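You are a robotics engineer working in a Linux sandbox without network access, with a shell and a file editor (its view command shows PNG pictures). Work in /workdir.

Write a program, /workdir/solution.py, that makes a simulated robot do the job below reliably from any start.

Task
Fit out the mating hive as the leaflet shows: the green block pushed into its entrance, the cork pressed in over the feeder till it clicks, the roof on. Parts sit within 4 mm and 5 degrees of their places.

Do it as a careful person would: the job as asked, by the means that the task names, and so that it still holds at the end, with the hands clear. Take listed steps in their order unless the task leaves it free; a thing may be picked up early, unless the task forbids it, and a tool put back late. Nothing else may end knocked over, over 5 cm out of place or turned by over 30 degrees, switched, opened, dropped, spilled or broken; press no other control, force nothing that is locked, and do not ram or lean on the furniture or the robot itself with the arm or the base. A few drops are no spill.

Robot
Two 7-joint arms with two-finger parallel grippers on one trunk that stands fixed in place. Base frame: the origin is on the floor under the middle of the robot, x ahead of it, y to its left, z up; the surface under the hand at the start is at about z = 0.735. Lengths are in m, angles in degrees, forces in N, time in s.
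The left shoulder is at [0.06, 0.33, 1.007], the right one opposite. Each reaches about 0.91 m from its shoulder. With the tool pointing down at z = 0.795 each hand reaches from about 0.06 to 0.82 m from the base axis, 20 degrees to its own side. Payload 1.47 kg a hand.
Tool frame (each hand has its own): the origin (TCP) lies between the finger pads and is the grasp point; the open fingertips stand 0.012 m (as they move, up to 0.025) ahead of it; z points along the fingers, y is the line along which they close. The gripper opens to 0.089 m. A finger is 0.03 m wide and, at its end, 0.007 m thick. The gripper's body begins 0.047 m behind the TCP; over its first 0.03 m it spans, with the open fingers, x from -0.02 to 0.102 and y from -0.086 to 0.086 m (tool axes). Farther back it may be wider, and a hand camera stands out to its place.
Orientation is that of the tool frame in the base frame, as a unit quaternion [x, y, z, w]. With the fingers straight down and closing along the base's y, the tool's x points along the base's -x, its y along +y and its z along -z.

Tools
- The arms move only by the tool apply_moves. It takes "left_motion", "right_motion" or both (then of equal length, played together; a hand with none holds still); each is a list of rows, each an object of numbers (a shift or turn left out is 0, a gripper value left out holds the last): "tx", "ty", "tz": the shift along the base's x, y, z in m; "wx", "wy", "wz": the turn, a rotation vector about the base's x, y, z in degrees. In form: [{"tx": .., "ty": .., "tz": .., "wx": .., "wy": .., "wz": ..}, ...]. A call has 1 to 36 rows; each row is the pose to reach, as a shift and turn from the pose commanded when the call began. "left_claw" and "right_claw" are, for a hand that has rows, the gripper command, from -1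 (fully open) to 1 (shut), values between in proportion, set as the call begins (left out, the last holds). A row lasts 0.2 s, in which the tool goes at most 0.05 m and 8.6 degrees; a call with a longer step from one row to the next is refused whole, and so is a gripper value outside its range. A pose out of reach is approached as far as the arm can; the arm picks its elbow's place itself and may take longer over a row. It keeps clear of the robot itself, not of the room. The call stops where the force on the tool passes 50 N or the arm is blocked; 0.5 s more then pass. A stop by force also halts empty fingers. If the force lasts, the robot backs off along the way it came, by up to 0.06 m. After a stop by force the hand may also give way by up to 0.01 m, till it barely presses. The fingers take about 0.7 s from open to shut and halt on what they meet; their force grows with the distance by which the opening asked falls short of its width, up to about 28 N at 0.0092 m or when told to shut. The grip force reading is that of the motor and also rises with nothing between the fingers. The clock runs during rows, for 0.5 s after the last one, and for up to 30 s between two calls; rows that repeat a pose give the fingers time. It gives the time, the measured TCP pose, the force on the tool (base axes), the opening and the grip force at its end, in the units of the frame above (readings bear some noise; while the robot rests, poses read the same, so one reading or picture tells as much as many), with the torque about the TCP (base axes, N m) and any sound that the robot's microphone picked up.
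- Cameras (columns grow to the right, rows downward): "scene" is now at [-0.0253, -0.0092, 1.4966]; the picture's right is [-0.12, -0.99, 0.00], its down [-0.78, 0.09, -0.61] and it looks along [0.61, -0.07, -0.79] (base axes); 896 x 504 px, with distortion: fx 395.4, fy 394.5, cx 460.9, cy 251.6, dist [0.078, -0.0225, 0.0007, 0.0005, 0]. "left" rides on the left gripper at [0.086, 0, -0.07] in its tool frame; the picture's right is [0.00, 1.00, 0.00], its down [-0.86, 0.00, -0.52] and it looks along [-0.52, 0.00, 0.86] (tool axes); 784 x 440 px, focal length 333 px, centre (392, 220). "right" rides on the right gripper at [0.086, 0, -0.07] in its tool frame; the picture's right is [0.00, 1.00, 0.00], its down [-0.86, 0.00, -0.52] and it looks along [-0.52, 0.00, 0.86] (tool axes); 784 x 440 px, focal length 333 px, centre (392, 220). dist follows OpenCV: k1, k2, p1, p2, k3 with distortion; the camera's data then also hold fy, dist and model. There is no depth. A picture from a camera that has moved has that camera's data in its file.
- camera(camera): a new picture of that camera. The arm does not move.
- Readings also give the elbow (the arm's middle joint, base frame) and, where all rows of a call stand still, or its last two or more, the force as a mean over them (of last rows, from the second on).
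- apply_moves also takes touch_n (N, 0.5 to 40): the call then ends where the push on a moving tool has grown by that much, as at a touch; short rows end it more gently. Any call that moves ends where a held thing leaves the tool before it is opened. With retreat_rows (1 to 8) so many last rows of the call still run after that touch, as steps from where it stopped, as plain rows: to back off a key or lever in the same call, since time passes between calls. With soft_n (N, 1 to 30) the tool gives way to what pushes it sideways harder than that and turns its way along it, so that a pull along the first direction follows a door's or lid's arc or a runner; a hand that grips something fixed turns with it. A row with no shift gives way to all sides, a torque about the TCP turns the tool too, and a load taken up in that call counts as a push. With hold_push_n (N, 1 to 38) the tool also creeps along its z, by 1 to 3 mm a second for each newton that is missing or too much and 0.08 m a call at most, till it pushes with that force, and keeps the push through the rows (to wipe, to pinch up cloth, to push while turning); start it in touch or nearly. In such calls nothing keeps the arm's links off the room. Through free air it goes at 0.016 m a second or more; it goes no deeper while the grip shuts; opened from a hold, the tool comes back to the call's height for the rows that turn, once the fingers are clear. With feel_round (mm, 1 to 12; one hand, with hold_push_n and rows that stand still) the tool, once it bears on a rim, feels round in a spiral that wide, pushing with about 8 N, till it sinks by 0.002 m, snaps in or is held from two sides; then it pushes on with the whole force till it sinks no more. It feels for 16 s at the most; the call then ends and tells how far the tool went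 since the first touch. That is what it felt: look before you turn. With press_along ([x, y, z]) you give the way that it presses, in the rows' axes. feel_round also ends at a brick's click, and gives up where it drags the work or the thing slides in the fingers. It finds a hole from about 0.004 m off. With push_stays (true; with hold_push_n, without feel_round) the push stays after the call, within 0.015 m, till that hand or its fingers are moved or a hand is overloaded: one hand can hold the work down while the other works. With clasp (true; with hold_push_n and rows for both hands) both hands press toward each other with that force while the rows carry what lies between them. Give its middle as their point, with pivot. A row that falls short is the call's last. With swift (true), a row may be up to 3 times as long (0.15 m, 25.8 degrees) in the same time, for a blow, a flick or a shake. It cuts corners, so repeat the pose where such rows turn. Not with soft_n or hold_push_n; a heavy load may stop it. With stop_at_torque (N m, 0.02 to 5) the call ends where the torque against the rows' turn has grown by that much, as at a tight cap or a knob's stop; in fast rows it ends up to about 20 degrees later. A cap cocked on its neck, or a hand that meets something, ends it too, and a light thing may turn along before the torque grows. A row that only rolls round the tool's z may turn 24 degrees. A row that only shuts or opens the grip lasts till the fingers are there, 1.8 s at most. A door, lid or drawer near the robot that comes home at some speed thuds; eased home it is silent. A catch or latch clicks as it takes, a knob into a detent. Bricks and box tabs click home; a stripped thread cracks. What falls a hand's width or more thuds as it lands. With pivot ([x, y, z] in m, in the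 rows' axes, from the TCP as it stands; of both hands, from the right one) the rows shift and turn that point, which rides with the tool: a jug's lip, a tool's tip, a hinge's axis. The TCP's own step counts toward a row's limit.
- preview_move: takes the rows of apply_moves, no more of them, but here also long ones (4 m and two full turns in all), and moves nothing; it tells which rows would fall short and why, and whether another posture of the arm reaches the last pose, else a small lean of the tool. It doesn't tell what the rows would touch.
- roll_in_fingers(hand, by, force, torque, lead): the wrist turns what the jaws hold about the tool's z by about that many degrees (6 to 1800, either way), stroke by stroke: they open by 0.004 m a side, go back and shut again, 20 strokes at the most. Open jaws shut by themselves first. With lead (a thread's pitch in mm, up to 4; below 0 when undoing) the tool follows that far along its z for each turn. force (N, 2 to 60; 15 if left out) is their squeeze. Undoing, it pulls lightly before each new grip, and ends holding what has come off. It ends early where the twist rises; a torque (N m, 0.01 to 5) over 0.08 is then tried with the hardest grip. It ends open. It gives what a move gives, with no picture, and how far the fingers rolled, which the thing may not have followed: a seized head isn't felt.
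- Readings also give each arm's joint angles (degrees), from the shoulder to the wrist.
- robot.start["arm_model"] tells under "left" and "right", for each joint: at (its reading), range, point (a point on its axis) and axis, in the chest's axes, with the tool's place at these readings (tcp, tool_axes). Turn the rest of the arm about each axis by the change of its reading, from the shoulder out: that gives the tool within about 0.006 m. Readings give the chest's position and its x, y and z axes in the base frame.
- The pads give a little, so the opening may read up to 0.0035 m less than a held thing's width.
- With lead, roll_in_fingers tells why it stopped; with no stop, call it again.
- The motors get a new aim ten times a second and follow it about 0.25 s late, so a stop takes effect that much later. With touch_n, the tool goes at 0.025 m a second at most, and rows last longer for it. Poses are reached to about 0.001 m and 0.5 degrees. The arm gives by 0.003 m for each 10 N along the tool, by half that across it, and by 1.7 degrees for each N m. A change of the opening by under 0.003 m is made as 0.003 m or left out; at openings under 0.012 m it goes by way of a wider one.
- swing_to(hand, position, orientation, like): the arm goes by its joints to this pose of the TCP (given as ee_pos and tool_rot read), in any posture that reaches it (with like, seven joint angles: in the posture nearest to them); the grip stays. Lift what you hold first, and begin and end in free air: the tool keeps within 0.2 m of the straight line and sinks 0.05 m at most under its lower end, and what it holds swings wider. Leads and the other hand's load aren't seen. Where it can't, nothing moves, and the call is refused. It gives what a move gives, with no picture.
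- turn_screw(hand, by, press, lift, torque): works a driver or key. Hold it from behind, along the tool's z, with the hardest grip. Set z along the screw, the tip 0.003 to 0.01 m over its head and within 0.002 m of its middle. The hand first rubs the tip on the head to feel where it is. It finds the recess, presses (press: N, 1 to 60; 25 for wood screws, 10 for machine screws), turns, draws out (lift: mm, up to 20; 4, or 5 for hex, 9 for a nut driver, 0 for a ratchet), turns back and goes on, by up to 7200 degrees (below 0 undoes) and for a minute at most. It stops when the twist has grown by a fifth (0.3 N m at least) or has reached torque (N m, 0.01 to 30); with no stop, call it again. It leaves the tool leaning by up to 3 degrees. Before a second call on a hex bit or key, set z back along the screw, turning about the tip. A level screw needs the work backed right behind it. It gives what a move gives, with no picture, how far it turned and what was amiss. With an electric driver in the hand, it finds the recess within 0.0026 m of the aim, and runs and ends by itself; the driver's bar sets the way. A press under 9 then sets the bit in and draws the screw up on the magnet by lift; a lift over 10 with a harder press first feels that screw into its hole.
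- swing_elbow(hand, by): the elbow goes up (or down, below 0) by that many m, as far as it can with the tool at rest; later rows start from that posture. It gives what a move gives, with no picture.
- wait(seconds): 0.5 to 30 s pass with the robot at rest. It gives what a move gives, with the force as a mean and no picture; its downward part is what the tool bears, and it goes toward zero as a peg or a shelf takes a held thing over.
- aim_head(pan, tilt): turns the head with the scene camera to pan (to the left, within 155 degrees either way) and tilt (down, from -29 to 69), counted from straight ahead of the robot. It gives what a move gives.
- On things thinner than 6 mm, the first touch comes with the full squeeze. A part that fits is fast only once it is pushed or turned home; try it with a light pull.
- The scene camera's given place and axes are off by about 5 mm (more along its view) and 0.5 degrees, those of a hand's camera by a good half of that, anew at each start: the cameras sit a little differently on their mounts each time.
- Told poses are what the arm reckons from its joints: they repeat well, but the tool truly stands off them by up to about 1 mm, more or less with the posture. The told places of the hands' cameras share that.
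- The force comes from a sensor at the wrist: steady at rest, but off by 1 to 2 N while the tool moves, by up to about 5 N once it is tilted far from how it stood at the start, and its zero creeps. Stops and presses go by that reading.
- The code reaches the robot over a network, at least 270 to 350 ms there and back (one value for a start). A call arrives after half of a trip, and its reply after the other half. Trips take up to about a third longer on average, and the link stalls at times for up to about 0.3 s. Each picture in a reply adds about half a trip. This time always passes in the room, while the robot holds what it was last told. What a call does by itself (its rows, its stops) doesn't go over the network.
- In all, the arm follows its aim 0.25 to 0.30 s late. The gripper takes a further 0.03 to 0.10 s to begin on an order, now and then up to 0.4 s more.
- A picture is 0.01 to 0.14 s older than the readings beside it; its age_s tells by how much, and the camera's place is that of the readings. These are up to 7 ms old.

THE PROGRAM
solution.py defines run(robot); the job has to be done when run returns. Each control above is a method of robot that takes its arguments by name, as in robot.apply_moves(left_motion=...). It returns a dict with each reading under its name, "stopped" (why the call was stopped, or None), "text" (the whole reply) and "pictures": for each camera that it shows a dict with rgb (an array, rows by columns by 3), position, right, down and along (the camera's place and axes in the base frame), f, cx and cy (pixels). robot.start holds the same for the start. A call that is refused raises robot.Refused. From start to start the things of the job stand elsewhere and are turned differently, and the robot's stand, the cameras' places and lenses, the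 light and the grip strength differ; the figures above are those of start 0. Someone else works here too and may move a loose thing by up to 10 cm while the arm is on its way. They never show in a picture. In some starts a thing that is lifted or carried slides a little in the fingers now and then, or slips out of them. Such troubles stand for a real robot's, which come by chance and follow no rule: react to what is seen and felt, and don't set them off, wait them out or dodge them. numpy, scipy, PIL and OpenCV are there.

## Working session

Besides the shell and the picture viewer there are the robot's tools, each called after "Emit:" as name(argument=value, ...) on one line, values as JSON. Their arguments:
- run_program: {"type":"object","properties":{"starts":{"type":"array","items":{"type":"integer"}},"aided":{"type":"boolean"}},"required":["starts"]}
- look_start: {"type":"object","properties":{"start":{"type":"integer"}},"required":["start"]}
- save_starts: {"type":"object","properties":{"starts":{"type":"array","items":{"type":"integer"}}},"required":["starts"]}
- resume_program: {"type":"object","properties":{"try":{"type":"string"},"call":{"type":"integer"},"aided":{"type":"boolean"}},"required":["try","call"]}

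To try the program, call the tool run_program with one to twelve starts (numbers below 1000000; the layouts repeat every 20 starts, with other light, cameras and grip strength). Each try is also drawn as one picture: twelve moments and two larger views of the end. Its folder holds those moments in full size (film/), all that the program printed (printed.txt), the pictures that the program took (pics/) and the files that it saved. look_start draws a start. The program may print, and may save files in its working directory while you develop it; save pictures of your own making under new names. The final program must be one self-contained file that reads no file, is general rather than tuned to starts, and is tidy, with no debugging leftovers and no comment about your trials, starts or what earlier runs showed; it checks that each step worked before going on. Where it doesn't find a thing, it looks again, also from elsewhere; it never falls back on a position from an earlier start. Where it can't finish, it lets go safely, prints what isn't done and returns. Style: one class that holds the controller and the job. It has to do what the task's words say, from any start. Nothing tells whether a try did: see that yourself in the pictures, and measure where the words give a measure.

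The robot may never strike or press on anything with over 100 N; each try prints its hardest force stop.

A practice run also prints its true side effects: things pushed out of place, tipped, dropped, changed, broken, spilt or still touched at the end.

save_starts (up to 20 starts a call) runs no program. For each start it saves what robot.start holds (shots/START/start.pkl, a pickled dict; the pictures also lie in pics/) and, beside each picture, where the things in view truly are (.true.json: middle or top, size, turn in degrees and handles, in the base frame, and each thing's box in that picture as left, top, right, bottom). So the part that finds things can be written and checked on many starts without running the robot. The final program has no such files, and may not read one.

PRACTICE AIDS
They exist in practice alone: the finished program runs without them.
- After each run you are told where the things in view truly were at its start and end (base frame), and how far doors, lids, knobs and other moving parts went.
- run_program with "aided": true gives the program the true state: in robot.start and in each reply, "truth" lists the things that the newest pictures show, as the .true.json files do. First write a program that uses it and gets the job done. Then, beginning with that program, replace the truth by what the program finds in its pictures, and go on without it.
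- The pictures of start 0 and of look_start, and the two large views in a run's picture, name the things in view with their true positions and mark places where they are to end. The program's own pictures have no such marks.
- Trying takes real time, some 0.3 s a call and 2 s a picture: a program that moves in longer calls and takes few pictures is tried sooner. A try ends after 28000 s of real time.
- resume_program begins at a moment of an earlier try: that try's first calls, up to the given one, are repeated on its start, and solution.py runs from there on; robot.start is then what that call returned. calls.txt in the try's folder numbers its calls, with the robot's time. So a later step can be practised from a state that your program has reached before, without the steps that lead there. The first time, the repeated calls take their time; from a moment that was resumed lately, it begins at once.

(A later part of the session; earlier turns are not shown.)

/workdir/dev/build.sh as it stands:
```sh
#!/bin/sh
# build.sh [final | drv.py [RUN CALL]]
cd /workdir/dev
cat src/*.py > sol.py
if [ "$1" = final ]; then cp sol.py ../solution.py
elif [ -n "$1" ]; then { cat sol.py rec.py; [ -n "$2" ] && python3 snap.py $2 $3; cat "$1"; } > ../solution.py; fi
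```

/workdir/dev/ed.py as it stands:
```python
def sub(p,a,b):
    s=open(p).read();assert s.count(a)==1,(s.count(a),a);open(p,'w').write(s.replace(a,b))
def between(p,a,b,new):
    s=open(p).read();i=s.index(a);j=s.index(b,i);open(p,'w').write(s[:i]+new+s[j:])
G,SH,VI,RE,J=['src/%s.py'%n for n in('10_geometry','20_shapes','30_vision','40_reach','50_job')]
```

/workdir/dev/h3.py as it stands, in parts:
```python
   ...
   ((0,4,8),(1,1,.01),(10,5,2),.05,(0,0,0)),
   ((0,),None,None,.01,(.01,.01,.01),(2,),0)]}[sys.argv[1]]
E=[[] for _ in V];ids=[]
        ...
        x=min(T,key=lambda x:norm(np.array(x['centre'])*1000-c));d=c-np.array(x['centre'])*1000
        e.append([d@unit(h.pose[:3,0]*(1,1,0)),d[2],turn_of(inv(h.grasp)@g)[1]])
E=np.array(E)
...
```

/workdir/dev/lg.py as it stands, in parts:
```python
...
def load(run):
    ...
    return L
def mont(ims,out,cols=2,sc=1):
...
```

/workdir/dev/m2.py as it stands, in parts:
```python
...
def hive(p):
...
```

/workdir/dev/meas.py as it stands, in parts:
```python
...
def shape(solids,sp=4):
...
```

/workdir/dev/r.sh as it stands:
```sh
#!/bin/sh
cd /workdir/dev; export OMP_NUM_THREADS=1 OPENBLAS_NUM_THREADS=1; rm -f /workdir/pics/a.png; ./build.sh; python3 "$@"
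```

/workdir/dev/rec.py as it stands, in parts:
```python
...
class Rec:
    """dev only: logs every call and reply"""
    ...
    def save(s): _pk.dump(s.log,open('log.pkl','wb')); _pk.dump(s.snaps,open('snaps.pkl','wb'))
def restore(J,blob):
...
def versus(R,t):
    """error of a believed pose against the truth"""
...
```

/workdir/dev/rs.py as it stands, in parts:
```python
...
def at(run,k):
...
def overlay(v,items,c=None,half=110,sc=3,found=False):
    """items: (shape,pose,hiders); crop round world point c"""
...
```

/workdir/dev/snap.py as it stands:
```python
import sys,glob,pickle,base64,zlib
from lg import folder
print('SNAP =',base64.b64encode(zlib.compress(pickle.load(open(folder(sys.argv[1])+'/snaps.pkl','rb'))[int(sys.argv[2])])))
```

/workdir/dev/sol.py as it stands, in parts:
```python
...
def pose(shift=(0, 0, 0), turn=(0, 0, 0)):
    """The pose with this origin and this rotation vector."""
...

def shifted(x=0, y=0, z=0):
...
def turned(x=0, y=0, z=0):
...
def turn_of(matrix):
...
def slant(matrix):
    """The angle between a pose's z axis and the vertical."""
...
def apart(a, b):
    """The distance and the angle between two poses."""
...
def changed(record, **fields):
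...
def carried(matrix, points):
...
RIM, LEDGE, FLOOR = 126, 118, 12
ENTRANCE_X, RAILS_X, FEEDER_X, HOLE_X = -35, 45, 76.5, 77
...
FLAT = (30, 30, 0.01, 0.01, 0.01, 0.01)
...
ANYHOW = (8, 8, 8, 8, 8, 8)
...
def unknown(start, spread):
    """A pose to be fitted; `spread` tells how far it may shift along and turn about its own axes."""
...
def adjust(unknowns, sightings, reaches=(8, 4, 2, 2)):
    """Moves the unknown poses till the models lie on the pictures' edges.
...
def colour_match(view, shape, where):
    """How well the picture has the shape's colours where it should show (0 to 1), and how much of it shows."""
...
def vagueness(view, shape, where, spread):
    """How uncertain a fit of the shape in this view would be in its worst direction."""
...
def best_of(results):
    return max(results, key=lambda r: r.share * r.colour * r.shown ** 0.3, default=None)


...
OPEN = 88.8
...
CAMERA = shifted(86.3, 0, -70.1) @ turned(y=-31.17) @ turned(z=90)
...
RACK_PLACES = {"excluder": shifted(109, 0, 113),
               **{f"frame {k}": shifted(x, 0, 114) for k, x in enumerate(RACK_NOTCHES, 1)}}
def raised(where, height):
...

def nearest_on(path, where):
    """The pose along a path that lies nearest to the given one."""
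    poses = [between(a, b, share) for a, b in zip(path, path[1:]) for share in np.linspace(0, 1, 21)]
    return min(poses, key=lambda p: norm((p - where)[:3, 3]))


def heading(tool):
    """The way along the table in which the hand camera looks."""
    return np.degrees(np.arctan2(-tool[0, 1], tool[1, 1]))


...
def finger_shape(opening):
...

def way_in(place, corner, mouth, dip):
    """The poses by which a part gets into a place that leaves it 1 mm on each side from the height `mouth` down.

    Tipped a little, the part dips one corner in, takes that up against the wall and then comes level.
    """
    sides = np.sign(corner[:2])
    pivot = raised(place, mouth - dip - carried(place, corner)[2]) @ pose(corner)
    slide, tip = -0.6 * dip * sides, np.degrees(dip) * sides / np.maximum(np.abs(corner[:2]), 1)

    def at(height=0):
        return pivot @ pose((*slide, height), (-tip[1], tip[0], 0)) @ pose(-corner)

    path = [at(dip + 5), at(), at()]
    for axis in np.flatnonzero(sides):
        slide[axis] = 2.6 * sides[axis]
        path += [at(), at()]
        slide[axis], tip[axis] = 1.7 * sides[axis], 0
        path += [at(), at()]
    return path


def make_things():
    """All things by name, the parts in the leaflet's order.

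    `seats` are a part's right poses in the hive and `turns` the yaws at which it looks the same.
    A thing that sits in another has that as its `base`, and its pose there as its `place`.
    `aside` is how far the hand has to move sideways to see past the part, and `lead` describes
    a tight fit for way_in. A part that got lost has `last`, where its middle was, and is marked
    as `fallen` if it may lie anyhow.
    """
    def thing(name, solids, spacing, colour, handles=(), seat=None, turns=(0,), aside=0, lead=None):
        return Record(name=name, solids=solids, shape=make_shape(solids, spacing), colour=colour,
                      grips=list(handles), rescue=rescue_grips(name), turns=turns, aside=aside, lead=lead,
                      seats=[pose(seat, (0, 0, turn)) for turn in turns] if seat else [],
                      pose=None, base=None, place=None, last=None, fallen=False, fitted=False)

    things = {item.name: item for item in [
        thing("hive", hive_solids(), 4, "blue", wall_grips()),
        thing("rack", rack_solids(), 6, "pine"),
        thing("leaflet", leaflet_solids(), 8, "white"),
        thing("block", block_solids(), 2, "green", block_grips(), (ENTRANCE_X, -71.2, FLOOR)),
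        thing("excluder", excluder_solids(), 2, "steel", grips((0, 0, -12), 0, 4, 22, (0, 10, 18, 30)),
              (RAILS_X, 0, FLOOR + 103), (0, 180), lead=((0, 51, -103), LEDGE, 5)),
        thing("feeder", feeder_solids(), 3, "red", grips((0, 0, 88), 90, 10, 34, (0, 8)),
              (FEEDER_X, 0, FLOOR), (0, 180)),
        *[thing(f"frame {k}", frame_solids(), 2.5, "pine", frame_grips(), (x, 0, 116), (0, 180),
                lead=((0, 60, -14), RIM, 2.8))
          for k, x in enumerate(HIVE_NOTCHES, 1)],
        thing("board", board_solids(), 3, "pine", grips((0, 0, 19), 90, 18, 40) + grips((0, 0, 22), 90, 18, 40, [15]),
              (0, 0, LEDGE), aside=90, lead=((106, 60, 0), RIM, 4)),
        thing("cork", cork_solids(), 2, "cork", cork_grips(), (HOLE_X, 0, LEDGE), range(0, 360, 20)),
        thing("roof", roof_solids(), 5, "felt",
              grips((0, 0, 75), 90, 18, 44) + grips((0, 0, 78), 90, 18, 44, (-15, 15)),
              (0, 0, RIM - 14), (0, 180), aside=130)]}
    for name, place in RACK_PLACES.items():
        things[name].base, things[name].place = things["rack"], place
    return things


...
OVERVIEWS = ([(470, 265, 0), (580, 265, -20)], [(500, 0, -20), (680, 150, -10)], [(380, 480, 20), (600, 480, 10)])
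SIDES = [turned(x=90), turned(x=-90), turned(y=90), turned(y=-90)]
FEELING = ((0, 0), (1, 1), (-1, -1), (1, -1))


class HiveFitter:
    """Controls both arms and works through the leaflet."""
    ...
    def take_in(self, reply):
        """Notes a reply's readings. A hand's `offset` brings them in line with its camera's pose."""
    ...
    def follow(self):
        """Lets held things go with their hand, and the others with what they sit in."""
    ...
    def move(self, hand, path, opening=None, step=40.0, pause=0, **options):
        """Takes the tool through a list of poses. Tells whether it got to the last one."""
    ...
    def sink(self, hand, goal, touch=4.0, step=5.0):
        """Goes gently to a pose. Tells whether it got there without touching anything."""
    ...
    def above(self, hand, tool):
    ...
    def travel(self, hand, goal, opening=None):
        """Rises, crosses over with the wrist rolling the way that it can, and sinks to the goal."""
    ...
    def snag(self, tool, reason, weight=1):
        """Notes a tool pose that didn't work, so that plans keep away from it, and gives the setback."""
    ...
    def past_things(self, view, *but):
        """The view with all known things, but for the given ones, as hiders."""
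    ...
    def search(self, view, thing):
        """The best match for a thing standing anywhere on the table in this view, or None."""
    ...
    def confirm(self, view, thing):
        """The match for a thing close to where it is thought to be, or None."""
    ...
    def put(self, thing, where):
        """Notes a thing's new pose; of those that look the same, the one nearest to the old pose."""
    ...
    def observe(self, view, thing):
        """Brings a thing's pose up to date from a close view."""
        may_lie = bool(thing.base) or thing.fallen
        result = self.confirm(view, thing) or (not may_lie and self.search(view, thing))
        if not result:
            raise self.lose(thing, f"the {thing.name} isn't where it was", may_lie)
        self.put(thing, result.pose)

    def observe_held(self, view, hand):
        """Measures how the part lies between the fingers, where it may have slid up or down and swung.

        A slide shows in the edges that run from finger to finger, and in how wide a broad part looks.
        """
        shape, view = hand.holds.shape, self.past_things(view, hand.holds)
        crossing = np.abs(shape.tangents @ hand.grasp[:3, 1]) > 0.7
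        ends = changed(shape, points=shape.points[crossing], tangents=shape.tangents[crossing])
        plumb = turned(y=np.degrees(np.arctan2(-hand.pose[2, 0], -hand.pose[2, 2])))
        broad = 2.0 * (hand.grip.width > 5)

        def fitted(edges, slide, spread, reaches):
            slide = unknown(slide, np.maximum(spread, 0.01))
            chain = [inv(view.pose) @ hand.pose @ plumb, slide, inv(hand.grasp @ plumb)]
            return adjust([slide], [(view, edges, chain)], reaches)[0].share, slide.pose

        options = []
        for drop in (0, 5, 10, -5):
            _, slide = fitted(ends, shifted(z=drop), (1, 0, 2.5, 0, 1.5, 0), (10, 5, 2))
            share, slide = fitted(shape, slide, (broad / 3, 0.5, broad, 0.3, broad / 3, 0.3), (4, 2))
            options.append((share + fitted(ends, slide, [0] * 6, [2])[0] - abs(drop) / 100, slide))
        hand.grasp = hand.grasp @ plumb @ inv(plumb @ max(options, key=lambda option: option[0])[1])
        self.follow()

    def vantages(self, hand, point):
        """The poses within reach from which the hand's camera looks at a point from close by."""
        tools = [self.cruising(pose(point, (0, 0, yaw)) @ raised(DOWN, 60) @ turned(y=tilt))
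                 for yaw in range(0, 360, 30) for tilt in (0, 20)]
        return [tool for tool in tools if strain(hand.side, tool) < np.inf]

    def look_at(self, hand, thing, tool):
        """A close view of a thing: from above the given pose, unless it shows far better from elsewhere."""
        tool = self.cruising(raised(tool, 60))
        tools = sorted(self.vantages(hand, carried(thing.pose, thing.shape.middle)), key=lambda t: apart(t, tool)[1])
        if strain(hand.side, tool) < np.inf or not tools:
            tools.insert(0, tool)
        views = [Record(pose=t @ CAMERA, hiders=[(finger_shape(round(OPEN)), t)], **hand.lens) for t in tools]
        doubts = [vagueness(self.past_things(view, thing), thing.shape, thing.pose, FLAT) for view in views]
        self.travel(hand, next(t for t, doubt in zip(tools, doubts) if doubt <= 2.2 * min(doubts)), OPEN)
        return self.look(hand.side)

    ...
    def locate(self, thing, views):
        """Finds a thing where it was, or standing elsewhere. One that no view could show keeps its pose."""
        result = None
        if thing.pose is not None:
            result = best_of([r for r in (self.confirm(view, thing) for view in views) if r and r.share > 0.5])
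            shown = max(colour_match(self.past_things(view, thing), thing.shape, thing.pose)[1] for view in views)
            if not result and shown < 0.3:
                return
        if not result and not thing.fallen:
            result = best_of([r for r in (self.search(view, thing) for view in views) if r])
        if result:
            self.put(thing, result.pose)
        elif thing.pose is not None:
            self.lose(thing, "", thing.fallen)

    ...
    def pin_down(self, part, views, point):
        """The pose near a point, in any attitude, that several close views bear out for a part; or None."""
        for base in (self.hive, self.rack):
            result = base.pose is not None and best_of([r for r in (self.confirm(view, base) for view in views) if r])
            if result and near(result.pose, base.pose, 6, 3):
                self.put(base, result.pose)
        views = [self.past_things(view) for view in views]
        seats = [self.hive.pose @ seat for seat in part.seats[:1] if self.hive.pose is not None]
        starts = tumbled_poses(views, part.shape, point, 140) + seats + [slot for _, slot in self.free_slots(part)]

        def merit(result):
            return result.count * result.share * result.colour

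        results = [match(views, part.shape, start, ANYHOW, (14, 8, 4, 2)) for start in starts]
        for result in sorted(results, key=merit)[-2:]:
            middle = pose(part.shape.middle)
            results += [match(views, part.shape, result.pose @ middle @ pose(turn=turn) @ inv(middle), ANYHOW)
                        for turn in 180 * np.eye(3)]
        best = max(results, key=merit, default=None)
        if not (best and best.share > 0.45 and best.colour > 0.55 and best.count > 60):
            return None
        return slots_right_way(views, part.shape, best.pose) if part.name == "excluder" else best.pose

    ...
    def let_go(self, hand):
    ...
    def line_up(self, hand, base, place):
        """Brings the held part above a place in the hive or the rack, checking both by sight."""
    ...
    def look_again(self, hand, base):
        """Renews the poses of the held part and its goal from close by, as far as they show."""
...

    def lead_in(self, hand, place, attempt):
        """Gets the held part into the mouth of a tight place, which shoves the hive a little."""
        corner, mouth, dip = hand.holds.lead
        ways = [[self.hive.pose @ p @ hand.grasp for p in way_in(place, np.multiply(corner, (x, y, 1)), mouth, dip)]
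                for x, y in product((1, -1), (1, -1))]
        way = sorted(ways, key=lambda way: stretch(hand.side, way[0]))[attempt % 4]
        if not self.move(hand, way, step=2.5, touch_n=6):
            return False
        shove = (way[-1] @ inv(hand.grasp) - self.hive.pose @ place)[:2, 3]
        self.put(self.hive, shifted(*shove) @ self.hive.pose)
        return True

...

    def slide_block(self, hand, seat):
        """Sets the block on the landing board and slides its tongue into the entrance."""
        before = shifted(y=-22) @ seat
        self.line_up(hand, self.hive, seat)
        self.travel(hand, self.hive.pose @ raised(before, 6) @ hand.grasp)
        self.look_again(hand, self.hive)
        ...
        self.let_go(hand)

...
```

```bash
cd /workdir/dev; python3 -c "
import json
for t in json.load(open('/workdir/shots/3/pics/000_scene.true.json'))['things']: print({k:v for k,v in t.items() if k not in ('box',)})
" | cut -c1-260; cat > x.py <<'E'
from rs import *
ims=[]
for run,k in (('21.23',37),('21.21',92),('21.36',64),('21.20',46)):
    J,v=at(run,k);t=J.things['excluder'];old=t.pose;J.observe(v,t)
    print(run,inv(old)[:3]@t.pose[:,3],inv(v.hand.pose)[:3]@t.pose[:,3])
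    ims.append(overlay(v,[(t.shape,t.pose,J.past_things(v,t).hiders)],carried(t.pose,(0,0,-30)),half=(70,140),sc=3))
mont(ims,'a.png',4)
E
./r.sh x.py
```

```text
{'name': 'hive box', 'centre': [0.582, -0.171, 0.798], 'size': [0.228, 0.176, 0.126], 'yaw': -83.0, 'tilt': 0, 'foot_top_z': [0.735, 0.861]}
{'name': 'wax frame', 'centre': [0.58, 0.194, 0.801], 'size': [0.016, 0.12, 0.096], 'yaw': -90.0, 'tilt': 0, 'foot_top_z': [0.753, 0.849]}
{'name': 'wax frame', 'centre': [0.58, 0.152, 0.801], 'size': [0.016, 0.12, 0.096], 'yaw': -90.0, 'tilt': 0, 'foot_top_z': [0.753, 0.849]}
{'name': 'wax frame', 'centre': [0.58, 0.11, 0.801], 'size': [0.016, 0.12, 0.096], 'yaw': -90.0, 'tilt': 0, 'foot_top_z': [0.753, 0.849]}
{'name': 'wax frame', 'centre': [0.58, 0.068, 0.801], 'size': [0.016, 0.12, 0.096], 'yaw': -90.0, 'tilt': 0, 'foot_top_z': [0.753, 0.849]}
{'name': 'queen excluder', 'centre': [0.58, 0.022, 0.796], 'size': [0.004, 0.102, 0.103], 'yaw': -90.0, 'tilt': 0, 'foot_top_z': [0.745, 0.848]}
{'name': 'feeder tub', 'centre': [0.468, 0.241, 0.786], 'size': [0.046, 0.1, 0.102], 'yaw': 167.0, 'tilt': 0, 'foot_top_z': [0.735, 0.837]}
{'name': 'entrance block', 'centre': [0.39, 0.087, 0.746], 'size': [0.058, 0.038, 0.022], 'yaw': -145.0, 'tilt': 0, 'foot_top_z': [0.735, 0.757]}
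{'name': 'crown board', 'centre': [0.393, -0.124, 0.747], 'size': [0.212, 0.12, 0.024], 'yaw': -83.0, 'tilt': 0, 'foot_top_z': [0.735, 0.759]}
{'name': 'hive roof', 'centre': [0.508, -0.503, 0.776], 'size': [0.256, 0.166, 0.082], 'yaw': -148.0, 'tilt': 0, 'foot_top_z': [0.735, 0.817]}
{'name': 'cork', 'centre': [0.686, 0.141, 0.747], 'size': [0.03, 0.03, 0.024], 'yaw': 53.0, 'tilt': 0, 'foot_top_z': [0.735, 0.759]}
21.23 [ 0.18 -2.16 -0.35] [-1.5   0.67 55.15]
21.21 [-0.53 -2.04 -0.37] [-0.79  1.03 53.63]
21.36 [-0.41 -1.2  -0.36] [-0.35 -1.43 55.44]
21.20 [0.45 0.33 0.06] [-21.99   0.04  54.22]
```

View /workdir/pics/a.png

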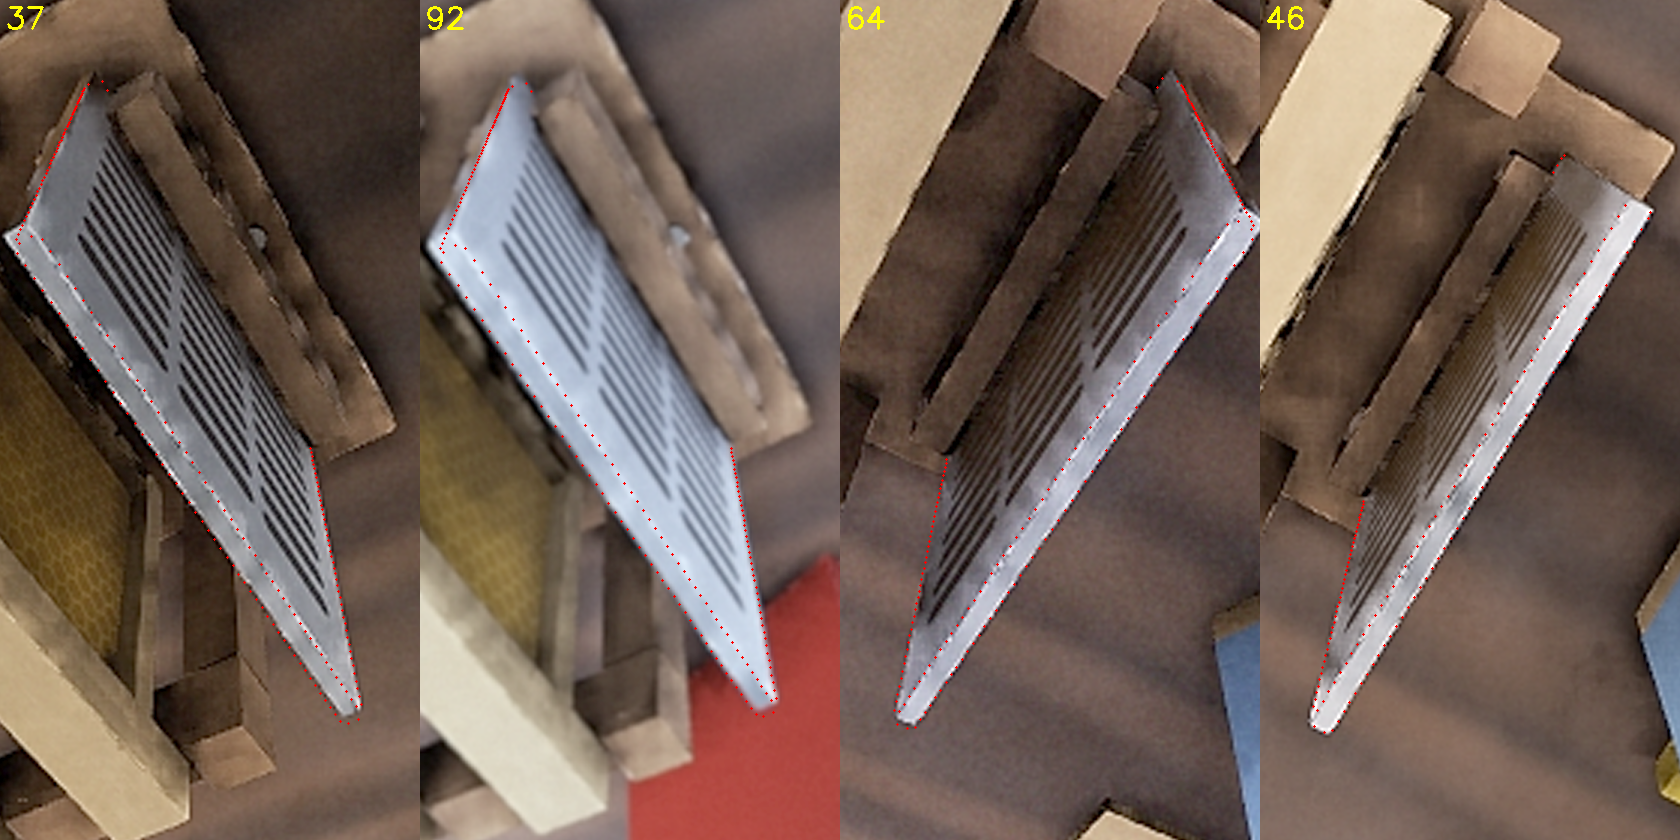

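```bash
cd /workdir/dev; python3 - <<'E'
s=open('h3.py').read()
s=s.replace("]}[sys.argv[1]]","]}.get(sys.argv[1],[((0,5,10,-5),(1,2.5,1.5),(10,5,2),.01,(2/3,2,2/3)),((0,5,10),None,None,.01,(.5,3,.01),(8,4,2),0.5),((0,5,10),None,None,.01,(.7,3,1),(8,4,2),0.5),((0,5,10),None,None,.01,(1,3,2),(10,5,2),0.5),((0,5,10),None,None,.01,(.5,3,.01),(8,4,2),0),((0,),None,None,.01,(.01,.01,.01),(2,),0)])")
s=s.replace("turn_of(inv(h.grasp)@g)[1]])","slant(t.pose)-x['tilt']])")
open('h3.py','w').write(s)
E
export OMP_NUM_THREADS=1 OPENBLAS_NUM_THREADS=1; (for p in block cork; do echo $p; python3 h3.py $p; done > o1.txt ) & for p in feeder board roof; do echo $p; python3 h3.py $p; done; wait; cat o1.txt
cat > x.py <<'E'
from rs import *
for run,k in (('21.23',37),('21.20',46)):
    J,v=at(run,k);t=J.things['excluder'];h=v.hand
    tools=J.vantages(h,carried(t.pose,t.shape.middle))
    views = [Record(pose=T @ CAMERA, hiders=[(finger_shape(round(OPEN)), T)], **h.lens) for T in tools]
    for T,w in zip(tools,views): print(carried(inv(t.pose),w.pose[:3,3]).round(),'%.3f'%vagueness(J.past_things(w,t),t.shape,t.pose,FLAT),end='; ')
    print()
E
./r.sh x.py
```

```text
feeder
20 mean [-0.26 -0.2   0.33] sd [0.46 0.72 0.13] max [0.98 1.45 0.62]
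20 mean [-0.33 -0.44  0.24] sd [0.48 0.82 0.13] max [1.12 2.07 0.47]
20 mean [-0.27 -0.23  0.33] sd [0.46 0.71 0.13] max [1.01 1.44 0.62]
20 mean [-0.27 -0.21  0.32] sd [0.46 0.7  0.12] max [0.99 1.45 0.62]
20 mean [-0.31 -0.35  0.25] sd [0.47 0.75 0.12] max [1.09 1.9  0.47]
20 mean [0.08 0.47 0.25] sd [0.52 1.57 0.12] max [0.9  5.89 0.47]
board
18 mean [-2.18  0.45  0.25] sd [8.68 0.49 0.26] max [37.71  1.21  0.7 ]
18 mean [-2.19  0.44  0.25] sd [8.66 0.47 0.27] max [37.69  1.23  0.67]
18 mean [-2.11  0.45  0.25] sd [8.67 0.47 0.26] max [37.66  1.22  0.72]
18 mean [-2.13  0.44  0.25] sd [8.64 0.48 0.26] max [37.49  1.22  0.71]
18 mean [-2.19  0.44  0.25] sd [8.66 0.47 0.27] max [37.69  1.23  0.67]
18 mean [-1.87  1.49  0.28] sd [8.74 2.06 0.28] max [37.75  6.87  0.72]
roof
17 mean [0.03 0.5  0.13] sd [0.56 0.58 0.25] max [1.19 1.81 0.59]
17 mean [0.1  0.47 0.12] sd [0.61 0.6  0.28] max [1.14 1.8  0.61]
17 mean [0.01 0.5  0.13] sd [0.57 0.58 0.24] max [1.19 1.8  0.59]
17 mean [-0.03  0.5   0.13] sd [0.54 0.58 0.24] max [1.19 1.8  0.57]
17 mean [0.1  0.47 0.12] sd [0.61 0.6  0.28] max [1.14 1.8  0.61]
17 mean [0.12 2.07 0.12] sd [0.6  3.75 0.3 ] max [ 1.14 11.94  0.65]
block
64 mean [ 0.64  0.09 -4.72] sd [ 1.26  1.76 31.31] max [  3.34   6.86 179.55]
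64 mean [-0.18 -0.32 -5.44] sd [ 0.59  1.41 31.21] max [  1.37   5.55 179.82]
64 mean [ 0.02 -0.27 -5.03] sd [ 0.78  1.53 31.14] max [  2.8    5.47 179.25]
64 mean [ 0.19 -0.26 -4.66] sd [ 1.11  1.69 30.8 ] max [  2.92   6.88 177.11]
64 mean [-0.18 -0.32 -5.44] sd [ 0.59  1.41 31.21] max [  1.37   5.55 179.82]
64 mean [ 0.01  0.38 -5.44] sd [ 0.57  0.85 31.21] max [  1.43   2.85 179.82]
('17.14', 25, 30) [-2.22 -2.48 -1.89 -2.93 -1.95  0.43] [-0.59 -0.68 -0.54 -0.7  -0.57 -0.83]
('17.6', 37, 28) [-5.34 -5.55 -5.41 -5.55 -5.55  1.36] [0.45 0.5  0.39 0.05 0.5  0.96]
('17.6', 41, 28) [-6.86 -5.48 -5.47 -6.88 -5.48  1.36] [1.96 1.33 1.31 1.67 1.33 1.32]
('21.20', 24, 16) [2.62 0.84 1.91 2.28 0.84 1.44] [ 2.09 -0.8   0.75  1.44 -0.8  -0.24]
('21.27', 24, 12) [2.82 1.35 1.48 2.82 1.35 0.3 ] [ 1.75 -0.38 -0.26  1.75 -0.38  0.54]
('21.36', 35, 30) [-5.18 -3.33 -5.09 -4.62 -3.6  -0.9 ] [-1.34 -0.49 -1.29 -0.93 -0.6  -0.07]
cork
17 mean [ 0.09  0.11 -0.12] sd [0.52 0.8  0.76] max [1.58 1.93 2.68]
17 mean [ 0.37  0.57 -0.22] sd [0.93 1.61 0.73] max [2.47 6.09 2.75]
17 mean [ 0.14  0.17 -0.11] sd [0.71 0.85 0.75] max [1.98 1.79 2.75]
17 mean [-0.07 -0.12  0.15] sd [0.58 0.88 0.8 ] max [1.15 1.84 2.61]
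17 mean [ 0.36  0.36 -0.22] sd [0.93 1.07 0.73] max [2.47 2.98 2.75]
17 mean [ 0.6   0.76 -0.22] sd [1.06 1.28 0.73] max [3.06 4.93 2.75]
('20.25', 205, 30) [0.98 6.09 1.51 1.21 2.98 1.06] [0.21 2.32 0.44 0.3  2.25 3.06]
[  0. -86. 125.] 0.202; [ 75. -43. 125.] 0.062; [ 86.   0. 125.] 0.062; [ 57.  -0. 154.] 0.080; [ 75.  43. 125.] 0.062; [ 49.  29. 154.] 0.078; [ 43.  75. 125.] 0.077; [ 29.  49. 154.] 0.075; [ -0.  86. 125.] 0.202; [ -0.  57. 154.] 0.148; [-43.  75. 125.] 0.077; [-29.  49. 154.] 0.075; [-75.  43. 125.] 0.062; [-49.  28. 154.] 0.078; [-86.  -0. 125.] 0.064; [-57.  -0. 154.] 0.080; [-75. -43. 125.] 0.062; [-49. -29. 154.] 0.078; [-43. -75. 125.] 0.077; [-29. -50. 154.] 0.075; 
[ -1. -86. 125.] 0.202; [ 74. -44. 125.] 0.061; [ 86.  -0. 125.] 0.062; [ 57.  -0. 154.] 0.080; [ 75.  43. 125.] 0.062; [ 50.  28. 154.] 0.078; [ 43.  75. 125.] 0.077; [ 29.  49. 154.] 0.075; [  0.  86. 125.] 0.202; [  0.  57. 154.] 0.148; [-43.  75. 125.] 0.078; [-28.  50. 154.] 0.075; [-75.  44. 125.] 0.061; [-49.  29. 154.] 0.078; [-86.   0. 125.] 0.064; [-57.   0. 154.] 0.080; [-75. -43. 125.] 0.062; [-50. -28. 154.] 0.078; [-44. -74. 125.] 0.077; 
```

```bash
cd /workdir/dev; cp -r src src_v21; cat > e.py <<'E'
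from ed import *
between(RE,'def way_in(','def make_things','')
between(RE,'def nearest_on(','def heading','''def nearest_on(path, where):
    """The pose along a path that lies nearest to the given one."""
    poses = [between(a, b, share) for a, b in zip(path, path[1:]) for share in np.linspace(0, 1, 21)]
    return min(poses, key=lambda p: norm((p - where)[:3, 3]))


''')
sub(RE,'''    `aside` is how far the hand has to move sideways to see past the part, and `lead` describes
    a tight fit for way_in. A part that got lost has `last`, where its middle was, and is marked
    as `fallen` if it may lie anyhow.''','''    `aside` is how far the hand has to move sideways to see past the part. A part that touches down
    within `slack` of its seat is in. One that got lost has `last`, where its middle was, and is
    marked as `fallen` if it may lie anyhow.''')
sub(RE,'aside=0, lead=None)','aside=0, slack=4)')
sub(RE,'aside=aside, lead=lead','aside=aside, slack=slack')
sub(RE,'lead=((0, 51, -103), LEDGE, 5))','slack=16)')
sub(RE,'(FEEDER_X, 0, FLOOR), (0, 180))','(FEEDER_X, 0, FLOOR), (0, 180), slack=16)')
sub(RE,'''(x, 0, 116), (0, 180),
                lead=((0, 60, -14), RIM, 2.8))''','(x, 0, 116), (0, 180), slack=7)')
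sub(RE,', lead=((106, 60, 0), RIM, 4))',')')
sub(RE,'(0, 180), aside=130)','(0, 180), aside=130, slack=7)')
sub(J,'FEELING = ((0, 0), (1, 1), (-1, -1), (1, -1))\n','')
between(J,'    def lead_in(','    def slide_block','''    def jiggle(self, hand):
        """Circles with a light push that grows, so that a part which rests on an edge finds its way in."""
        start = pose(hand.offset) @ hand.aim
        path = [shifted(1.8 * np.cos(a), 1.8 * np.sin(a), -0.4 - a / 6) @ start for a in np.arange(25) * np.pi / 4]
        self.move(hand, path + [raised(start, -3.5)], touch_n=8)

    def lower_into(self, hand, base, place):
        """Lowers the held part till it rests in its place, feeling about for the way in."""
        part = hand.holds
        for _ in range(2):
            self.line_up(hand, base, place)
            self.travel(hand, self.above(hand, base.pose @ place @ hand.grasp))
            if part.name.startswith("frame") and self.sink(hand, base.pose @ raised(place, 32) @ hand.grasp):
                self.look_again(hand, base)
            goal = base.pose @ place @ hand.grasp
            self.move(hand, [raised(goal, hand.pose[2, 3] - goal[2, 3])], step=10)
            for _ in range(4):
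                if self.sink(hand, raised(goal, -9), 3.5, 3.5):
                    break
                if hand.pose[2, 3] - goal[2, 3] < part.slack:
                    return self.let_go(hand)
                self.jiggle(hand)
        hand.doubts = True
        raise self.snag(goal, f"the {part.name} doesn't go into its place")

''')
between(J,'    def observe_held(','    def vantages','''    def observe_held(self, view, hand):
        """Measures how the part lies between the fingers, where it may have slid down and swung.

        A frame shows edge-on, so only its slide can be told, and the excluder is too thin even for that.
        """
        shape, view = hand.holds.shape, self.past_things(view, hand.holds)
        crossing = np.abs(shape.tangents @ hand.grasp[:3, 1]) > 0.7
        ends = changed(shape, points=shape.points[crossing], tangents=shape.tangents[crossing])
        plumb = turned(y=np.degrees(np.arctan2(-hand.pose[2, 0], -hand.pose[2, 2])))
        spread, drops = (1, 0.5, 3, 0.3, 2, 0.3), (0, 5, 10, -5)
        if hand.holds.name == "excluder":
            spread, drops = (0.01, 0.5, 0.01, 0.3, 0.01, 0.3), [0]
        elif hand.holds.name in RACK_PLACES and not hand.grip.slanted:
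            spread = (0.5, 0.5, 3, 0.3, 0.01, 0.3)
        options = []
        for drop in drops:
            slide = unknown(shifted(z=drop), spread)
            chain = [inv(view.pose) @ hand.pose @ plumb, slide, inv(hand.grasp @ plumb)]
            share = adjust([slide], [(view, shape, chain)], (9, 4, 2))[0].share
            share += adjust([unknown(np.eye(4), ANYHOW)], [(view, ends, chain)], [2])[0].share / 2
            options.append((share - abs(slide.pose[2, 3]) / 100, slide.pose))
        hand.grasp = hand.grasp @ plumb @ inv(plumb @ max(options, key=lambda option: option[0])[1])
        self.follow()

''')
sub(J,'''        views = [Record(pose=t @ CAMERA''','''        if thing.name == "excluder":  # Seen from beyond its ends, its shiny edges mislead.
            tools = [t for t in tools if abs((inv(thing.pose) @ t @ CAMERA)[1, 3]) < 51] or tools
        views = [Record(pose=t @ CAMERA''')
sub(J,'''        result = self.confirm(view, thing) or (not may_lie and self.search(view, thing))
''','''        result = self.confirm(view, thing)
        if not may_lie and not (result and result.share > SURE):
            result = best_of([result, self.search(view, thing)])
''')
between(J,'        result = None\n        if thing.pose is not None:','        if result:\n            self.put(thing, result.pose)\n        elif','''        result = None
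        if thing.pose is not None:
            result = best_of(r for r in (self.confirm(view, thing) for view in views) if r and r.share > 0.5)
            shown = max(colour_match(self.past_things(view, thing), thing.shape, thing.pose)[1] for view in views)
            if not result and shown < 0.3:
                return
        if not thing.fallen and not (result and result.share > SURE):
            result = best_of([result] + [self.search(view, thing) for view in views])
''')
sub(J,'best_of([r for r in (self.confirm(view, base) for view in views) if r])','best_of(self.confirm(view, base) for view in views)')
sub(VI,'return max(results, key=lambda r: r.share * r.colour','return max(filter(None, results), key=lambda r: r.share * r.colour')
sub(J,'SIDES = [','SURE = 0.72\nSIDES = [')
E
python3 e.py; cat > e5.py <<'E'
exec(open('/dev/null').read()) if 0 else None
def run(robot):
    global _R
    np.set_printoptions(suppress=True, linewidth=170,precision=1)
    _R=robot=Rec(robot)
    try:
        J=HiveFitter(robot);restore(J,SNAP);J.take_in(robot.start)
        h=next(h for h in J.hands if h.holds);part=h.holds;base=J.hive
        place=min(part.seats,key=lambda s:apart(J.hive.pose@s,part.pose)[1])
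        for ex,ey in ((0,0),(1.5,0),(-2.2,0),(0,1.5),(0,-2.2),(1.6,1.6),(-1.6,1.6),(2.8,0),(0,2.8),(-2,-2)):
            J.line_up(h,base,place);v=versus(robot,part)
            J.travel(h,J.above(h,base.pose@place@h.grasp))
            if part.name.startswith("frame") and J.sink(h, base.pose @ raised(place, 32) @ h.grasp): J.look_again(h,base)
            goal=base.pose@shifted(ex,ey)@place@h.grasp;t0=robot.t
            J.move(h, [raised(goal, h.pose[2, 3] - goal[2, 3])], step=10)
            out=[]
            for _ in range(4):
                if J.sink(h, raised(goal, -9), 3.5, 3.5): break
                d=h.pose[2,3]-goal[2,3];out.append('%.1f'%d)
                if d<part.slack: out.append('IN');break
                J.jiggle(h);out.append('(%s %.1f F%s)'%('S' if J.reply['stopped'] else 'j',h.pose[2,3]-goal[2,3],h.force))
            print(ex,ey,' '.join(out),'| before',v,'%.0fs'%(robot.t-t0))
    except Exception: print(_tb.format_exc()[-600:])
    finally: robot.save()
E
sed -i 1d e5.py; ./build.sh e5.py 21.24 43
```

```text
(no output)
```

Emit:
resume_program(try="021_start24", call=43, aided=true)

```text
start 24: the program ran to its end; ended at 445 s after 114 calls; force stops 0; side effects: porch hive excluder is still touched; picture: runs/022_start24/film.png
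truly, at the start (base frame, m): hive box middle [0.578, -0.254, 0.798], turned -99.0 degrees; wax frame middle [0.58, 0.144, 0.801], turned -90.0 degrees; wax frame middle [0.58, 0.102, 0.801], turned -90.0 degrees; wax frame middle [0.58, 0.06, 0.801], turned -90.0 degrees; wax frame middle [0.58, 0.018, 0.801], turned -90.0 degrees; queen excluder middle [0.58, -0.028, 0.796], turned -90.0 degrees; feeder tub middle [0.416, 0.128, 0.786], turned 85.0 degrees; entrance block middle [0.588, 0.249, 0.746], turned 63.0 degrees; crown board middle [0.382, -0.272, 0.747], turned -93.0 degrees; hive roof middle [0.573, -0.568, 0.776], turned -162.0 degrees; cork middle [0.352, -0.081, 0.747], turned -178.0 degrees
truly, at the end (base frame, m): hive box middle [0.582, -0.255, 0.798], turned -98.0 degrees; wax frame middle [0.58, 0.144, 0.801], turned -90.0 degrees; wax frame middle [0.58, 0.102, 0.801], turned -90.0 degrees; wax frame middle [0.58, 0.06, 0.801], turned -90.0 degrees; wax frame middle [0.58, 0.018, 0.801], turned -90.0 degrees; queen excluder middle [0.595, -0.301, 0.846], turned -99.0 degrees; feeder tub middle [0.416, 0.128, 0.786], turned 85.0 degrees; entrance block middle [0.535, -0.213, 0.758], turned -98.0 degrees; crown board middle [0.382, -0.272, 0.747], turned -93.0 degrees; hive roof middle [0.573, -0.568, 0.776], turned -162.0 degrees; cork middle [0.352, -0.081, 0.747], turned -178.0 degrees; hive leaflet middle [0.828, -0.156, 0.868], turned -97.0 degrees
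0 0 -0.2 IN | before err -1.5 -0.8 -0.4 yaw -0.2 tilt 0 11s
1.5 0 -0.1 IN | before err -1.7 -1.0 0.2 yaw -0.2 tilt 0 11s
-2.2 0 105.8 (j 102.0 F[-0.2  0.  -0.9]) 89.7 (j 86.3 F[ 0.1 -0.8 -1. ]) -0.2 IN | before err -1.6 -0.5 -0.4 yaw -0.2 tilt 0 24s
0 1.5 105.4 (j 104.9 F[ 0.5 -0.1  3.7]) 105.1 (j 104.6 F[0.2 0.1 4.3]) 104.8 (j 104.6 F[-0.9  0.   5.1]) 104.7 (j 104.4 F[-0.4 -0.1  5.3]) | before err -1.4 -0.7 0.2 yaw 0.2 tilt 0 32s
0 -2.2 105.4 (j 101.9 F[ 0.1  0.1 -0.9]) -0.3 IN | before err -1.5 -0.9 -0.6 yaw -0.5 tilt 0 17s
1.6 1.6 105.4 (j 105.0 F[ 0.2 -0.1  4.3]) 105.2 (j 104.8 F[-0.3 -0.2  5.2]) 105.0 (j 104.8 F[-0.8  0.   5.7]) 104.9 (j 104.6 F[-0.9  0.   5.5]) | before err -1.7 -1.1 -0.3 yaw -0.5 tilt 0 32s
-1.6 1.6 104.8 (j 104.2 F[-0.2 -0.1  3.8]) 104.3 (j 104.1 F[-0.6  0.1  5.4]) 104.2 (j 103.8 F[ 0.  -0.3  4.6]) 103.9 (j 103.8 F[-1.  -0.1  5.4]) | before err -2.0 -0.8 -0.5 yaw -0.1 tilt 0 32s
2.8 0 104.1 (j 103.5 F[ 1.5 -0.8  3.5]) 103.8 (j 103.4 F[-1.  -0.3  5.4]) 103.5 (j 103.3 F[-1.1 -0.6  5.3]) 103.4 (j 102.8 F[ 1.3 -0.4  4.2]) | before err -2.7 -0.8 -0.2 yaw -0.0 tilt 1 32s
0 2.8 103.8 (j 103.3 F[ 0.1 -0.4  4.1]) 103.4 (j 103.1 F[-0.7  0.   5. ]) 103.3 (j 102.8 F[-0.7 -0.6  5.2]) 103.1 (j 102.8 F[-0.9 -0.4  5.7]) | before err -3.3 -0.8 -0.8 yaw 0.1 tilt 2 32s
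-2 -2 103.0 (j 99.5 F[ 0.1 -0.2 -1.5]) 61.0 (j 57.7 F[ 0.2 -0.6 -1.3]) 54.4 (j 51.5 F[ 1.8 -1.1 -1.5]) 49.0 (j 46.4 F[ 1.5 -1.  -1.7]) | before err -3.0 -0.2 -0.5 yaw 0.3 tilt 2 34s
```

```bash
cd /workdir/dev; cat > e.py <<'E'
from ed import *
between(J,'    def jiggle(','    def lower_into','''    def jiggle(self, hand):
        """Circles with a light push, wider and wider, till a part that rests on an edge sinks. Tells if it did."""
        start, angles = pose(hand.offset) @ hand.aim, np.radians(np.arange(0, 541, 30))
        for radius in (1.8, 3.0, 4.2):
            circle = [shifted(radius * np.cos(a), radius * np.sin(a), -2.2) @ start for a in angles]
            self.move(hand, circle + [raised(start, -2.2)] * 2)
            if hand.pose[2, 3] < start[2, 3] - 1.3:
                return True
        return False

''')
sub(J,'''                self.jiggle(hand)
''','''                if not self.jiggle(hand):
                    break
''')
sub('e5.py','''J.jiggle(h);out.append('(%s %.1f F%s)'%('S' if J.reply['stopped'] else 'j',h.pose[2,3]-goal[2,3],h.force))''','''k=len(robot.log);ok=J.jiggle(h);out.append('(j%d %.1f F%.1f)'%(len(robot.log)-k,h.pose[2,3]-goal[2,3],h.force[2]))
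                if not ok: break''')
sub('e5.py','((0,0),(1.5,0),(-2.2,0),(0,1.5),(0,-2.2),(1.6,1.6),(-1.6,1.6),(2.8,0),(0,2.8),(-2,-2))','((0,0),(-2.2,0),(0,1.5),(0,-2.2),(1.6,1.6),(-1.6,1.6),(2.8,0),(0,-3.2),(0,2.8),(-2,-2))')
E
python3 e.py; ./build.sh e5.py 21.24 43
```

```text
(no output)
```

Emit:
resume_program(try="021_start24", call=43, aided=true)

```text
start 24: the program ran to its end; ended at 439 s after 101 calls; force stops 0; side effects: porch hive excluder is still touched; picture: runs/023_start24/film.png
truly, at the start (base frame, m): hive box middle [0.578, -0.254, 0.798], turned -99.0 degrees; wax frame middle [0.58, 0.144, 0.801], turned -90.0 degrees; wax frame middle [0.58, 0.102, 0.801], turned -90.0 degrees; wax frame middle [0.58, 0.06, 0.801], turned -90.0 degrees; wax frame middle [0.58, 0.018, 0.801], turned -90.0 degrees; queen excluder middle [0.58, -0.028, 0.796], turned -90.0 degrees; feeder tub middle [0.416, 0.128, 0.786], turned 85.0 degrees; entrance block middle [0.588, 0.249, 0.746], turned 63.0 degrees; crown board middle [0.382, -0.272, 0.747], turned -93.0 degrees; hive roof middle [0.573, -0.568, 0.776], turned -162.0 degrees; cork middle [0.352, -0.081, 0.747], turned -178.0 degrees
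truly, at the end (base frame, m): hive box middle [0.582, -0.282, 0.798], turned -96.0 degrees; wax frame middle [0.58, 0.144, 0.801], turned -90.0 degrees; wax frame middle [0.58, 0.102, 0.801], turned -90.0 degrees; wax frame middle [0.58, 0.06, 0.801], turned -90.0 degrees; wax frame middle [0.58, 0.018, 0.801], turned -90.0 degrees; queen excluder middle [0.597, -0.328, 0.799], turned -96.0 degrees; feeder tub middle [0.416, 0.128, 0.786], turned 85.0 degrees; entrance block middle [0.533, -0.241, 0.758], turned -97.0 degrees; crown board middle [0.382, -0.272, 0.747], turned -93.0 degrees; hive roof middle [0.573, -0.568, 0.776], turned -162.0 degrees; cork middle [0.352, -0.081, 0.747], turned -178.0 degrees; hive leaflet middle [0.828, -0.156, 0.868], turned -97.0 degrees
0 0 105.8 (j2 103.2 F-0.7) 0.2 IN | before err -1.5 -0.8 -0.4 yaw -0.2 tilt 0 21s
-2.2 0 105.4 (j2 102.7 F-0.9) 89.9 (j2 88.2 F1.9) -0.5 IN | before err -1.6 -0.7 0.1 yaw -0.2 tilt 0 33s
0 1.5 105.5 (j2 103.8 F-1.0) -0.2 IN | before err -1.2 -0.5 -0.0 yaw 0.3 tilt 0 21s
0 -2.2 105.4 (j1 102.8 F-1.0) -0.5 IN | before err -1.2 -0.5 -0.8 yaw -0.6 tilt 0 16s
1.6 1.6 105.6 (j3 102.4 F-1.4) -0.5 IN | before err -1.6 -1.0 -0.2 yaw -0.1 tilt 0 26s
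-1.6 1.6 105.4 (j3 102.4 F-1.2) 89.6 (j3 87.0 F-1.5) -0.7 IN | before err -1.8 -1.0 -0.5 yaw -0.1 tilt 0 43s
2.8 0 104.9 (j2 102.7 F-1.1) -0.9 IN | before err -1.2 -0.9 -1.2 yaw -0.0 tilt 0 21s
0 -3.2 105.0 (j2 102.7 F-0.9) 89.4 (j3 87.0 F-1.0) -1.0 IN | before err -0.9 -0.3 -0.7 yaw -0.1 tilt 0 38s
0 2.8 105.0 (j3 104.7 F3.8) | before err -1.2 -0.6 -0.5 yaw -0.5 tilt 0 19s
-2 -2 -1.0 IN | before err -2.2 -0.6 -0.9 yaw -0.5 tilt 1 11s
```

```bash
cd /workdir/dev; ./build.sh e5.py 21.24 114
```

```text
(no output)
```

Emit:
resume_program(try="021_start24", call=114, aided=true)

```text
start 24: the program ran to its end; ended at 546 s after 105 calls; force stops 0; side effects: porch hive frame1 is still touched; picture: runs/024_start24/film.png
truly, at the start (base frame, m): hive box middle [0.578, -0.254, 0.798], turned -99.0 degrees; wax frame middle [0.58, 0.144, 0.801], turned -90.0 degrees; wax frame middle [0.58, 0.102, 0.801], turned -90.0 degrees; wax frame middle [0.58, 0.06, 0.801], turned -90.0 degrees; wax frame middle [0.58, 0.018, 0.801], turned -90.0 degrees; queen excluder middle [0.58, -0.028, 0.796], turned -90.0 degrees; feeder tub middle [0.416, 0.128, 0.786], turned 85.0 degrees; entrance block middle [0.588, 0.249, 0.746], turned 63.0 degrees; crown board middle [0.382, -0.272, 0.747], turned -93.0 degrees; hive roof middle [0.573, -0.568, 0.776], turned -162.0 degrees; cork middle [0.352, -0.081, 0.747], turned -178.0 degrees
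truly, at the end (base frame, m): hive box middle [0.573, -0.258, 0.798], turned -99.0 degrees; wax frame middle [0.58, 0.144, 0.801], turned -90.0 degrees; wax frame middle [0.601, -0.212, 0.804], turned -99.0 degrees; wax frame middle [0.595, -0.247, 0.803], turned -99.0 degrees; wax frame middle [0.591, -0.28, 0.803], turned -99.0 degrees; queen excluder middle [0.587, -0.305, 0.798], turned -98.0 degrees; feeder tub middle [0.581, -0.337, 0.798], turned -98.0 degrees; entrance block middle [0.527, -0.216, 0.758], turned -98.0 degrees; crown board middle [0.382, -0.272, 0.747], turned -93.0 degrees; hive roof middle [0.573, -0.568, 0.776], turned -162.0 degrees; cork middle [0.352, -0.081, 0.747], turned -178.0 degrees; hive leaflet middle [0.828, -0.156, 0.868], turned -97.0 degrees
0 0 0.0 IN | before err 0.5 -1.6 -0.2 yaw 0.4 tilt 0 6s
-2.2 0 -1.0 IN | before err 0.3 -1.2 0.1 yaw 0.4 tilt 0 6s
0 1.5 23.6 (j1 20.9 F-0.8) -0.1 IN | before err 0.8 -1.0 -0.1 yaw 0.3 tilt 0 12s
0 -2.2 23.7 (j1 21.5 F-0.9) -0.4 IN | before err 0.9 -1.4 -0.1 yaw 0.3 tilt 0 12s
1.6 1.6 23.8 (j1 21.1 F-0.9) 14.6 (j1 12.0 F-0.9) -0.0 IN | before err 0.6 -1.2 -0.5 yaw 0.3 tilt 0 18s
-1.6 1.6 23.8 (j1 21.8 F-0.9) 0.1 IN | before err 0.7 -1.0 0.5 yaw -0.2 tilt 0 12s
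2.8 0 16.0 (j1 14.4 F2.0) 14.0 (j1 11.5 F-0.5) -0.2 IN | before err 0.6 -0.9 0.5 yaw -0.2 tilt 0 18s
0 -3.2 23.1 (j2 20.5 F-0.4) 15.6 (j1 12.7 F-0.7) 0.2 IN | before err 0.5 -0.7 0.5 yaw 0.4 tilt 0 23s
0 2.8 24.3 (j2 21.1 F-0.6) 14.3 (j1 12.1 F-0.6) -0.2 IN | before err 0.8 -1.0 1.1 yaw 0.4 tilt 1 23s
-2 -2 23.3 (j1 20.9 F-0.5) 0.7 IN | before err 0.3 -0.5 0.3 yaw -0.2 tilt 1 12s
```

```bash
cd /workdir/dev; ./build.sh e5.py 21.24 168
```

```text
(no output)
```

Emit:
resume_program(try="021_start24", call=168, aided=true)

```text
start 24: the program ran to its end; ended at 621 s after 86 calls; force stops 0; side effects: porch hive crown is still touched; picture: runs/025_start24/film.png
truly, at the start (base frame, m): hive box middle [0.578, -0.254, 0.798], turned -99.0 degrees; wax frame middle [0.58, 0.144, 0.801], turned -90.0 degrees; wax frame middle [0.58, 0.102, 0.801], turned -90.0 degrees; wax frame middle [0.58, 0.06, 0.801], turned -90.0 degrees; wax frame middle [0.58, 0.018, 0.801], turned -90.0 degrees; queen excluder middle [0.58, -0.028, 0.796], turned -90.0 degrees; feeder tub middle [0.416, 0.128, 0.786], turned 85.0 degrees; entrance block middle [0.588, 0.249, 0.746], turned 63.0 degrees; crown board middle [0.382, -0.272, 0.747], turned -93.0 degrees; hive roof middle [0.573, -0.568, 0.776], turned -162.0 degrees; cork middle [0.352, -0.081, 0.747], turned -178.0 degrees
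truly, at the end (base frame, m): hive box middle [0.566, -0.241, 0.798], turned -97.0 degrees; feeder tub middle [0.576, -0.32, 0.798], turned -97.0 degrees; entrance block middle [0.517, -0.2, 0.758], turned -97.0 degrees; crown board middle [0.586, -0.244, 0.865], turned -97.0 degrees; hive roof middle [0.573, -0.568, 0.776], turned -162.0 degrees; cork middle [0.352, -0.081, 0.747], turned -178.0 degrees; hive leaflet middle [0.828, -0.156, 0.868], turned -97.0 degrees
0 0 -0.2 IN | before err -0.1 -1.3 0.2 yaw 0.2 tilt 0 4s
-2.2 0 7.2 (j1 5.3 F-1.3) 4.4 (j3 1.7 F-1.8) 2.4 IN | before err -0.3 -2.4 0.0 yaw 0.2 tilt 0 26s
0 1.5 6.7 (j1 4.7 F-1.4) -0.4 IN | before err -0.3 -1.8 -0.7 yaw 0.2 tilt 1 10s
0 -2.2 7.6 (j1 5.6 F-1.3) -0.7 IN | before err -0.3 -1.9 -0.4 yaw 0.3 tilt 0 10s
1.6 1.6 7.9 (j1 5.2 F-1.5) -0.4 IN | before err 0.1 -1.8 -0.7 yaw -0.3 tilt 1 10s
-1.6 1.6 7.5 (j1 5.1 F-1.3) -0.4 IN | before err 0.0 -1.0 -0.0 yaw -0.2 tilt 0 10s
2.8 0 7.1 (j1 4.3 F-1.3) 0.9 IN | before err -0.3 -1.7 -0.3 yaw 0.2 tilt 1 10s
0 -3.2 7.0 (j3 4.6 F-0.9) -0.9 IN | before err 0.0 -2.3 -0.7 yaw 0.2 tilt 1 20s
0 2.8 6.8 (j2 4.3 F-1.3) -0.5 IN | before err -0.5 -2.0 -0.8 yaw 0.3 tilt 0 15s
-2 -2 7.6 (j2 5.2 F-1.3) -0.7 IN | before err 0.5 -1.0 0.1 yaw -0.3 tilt 0 15s
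```

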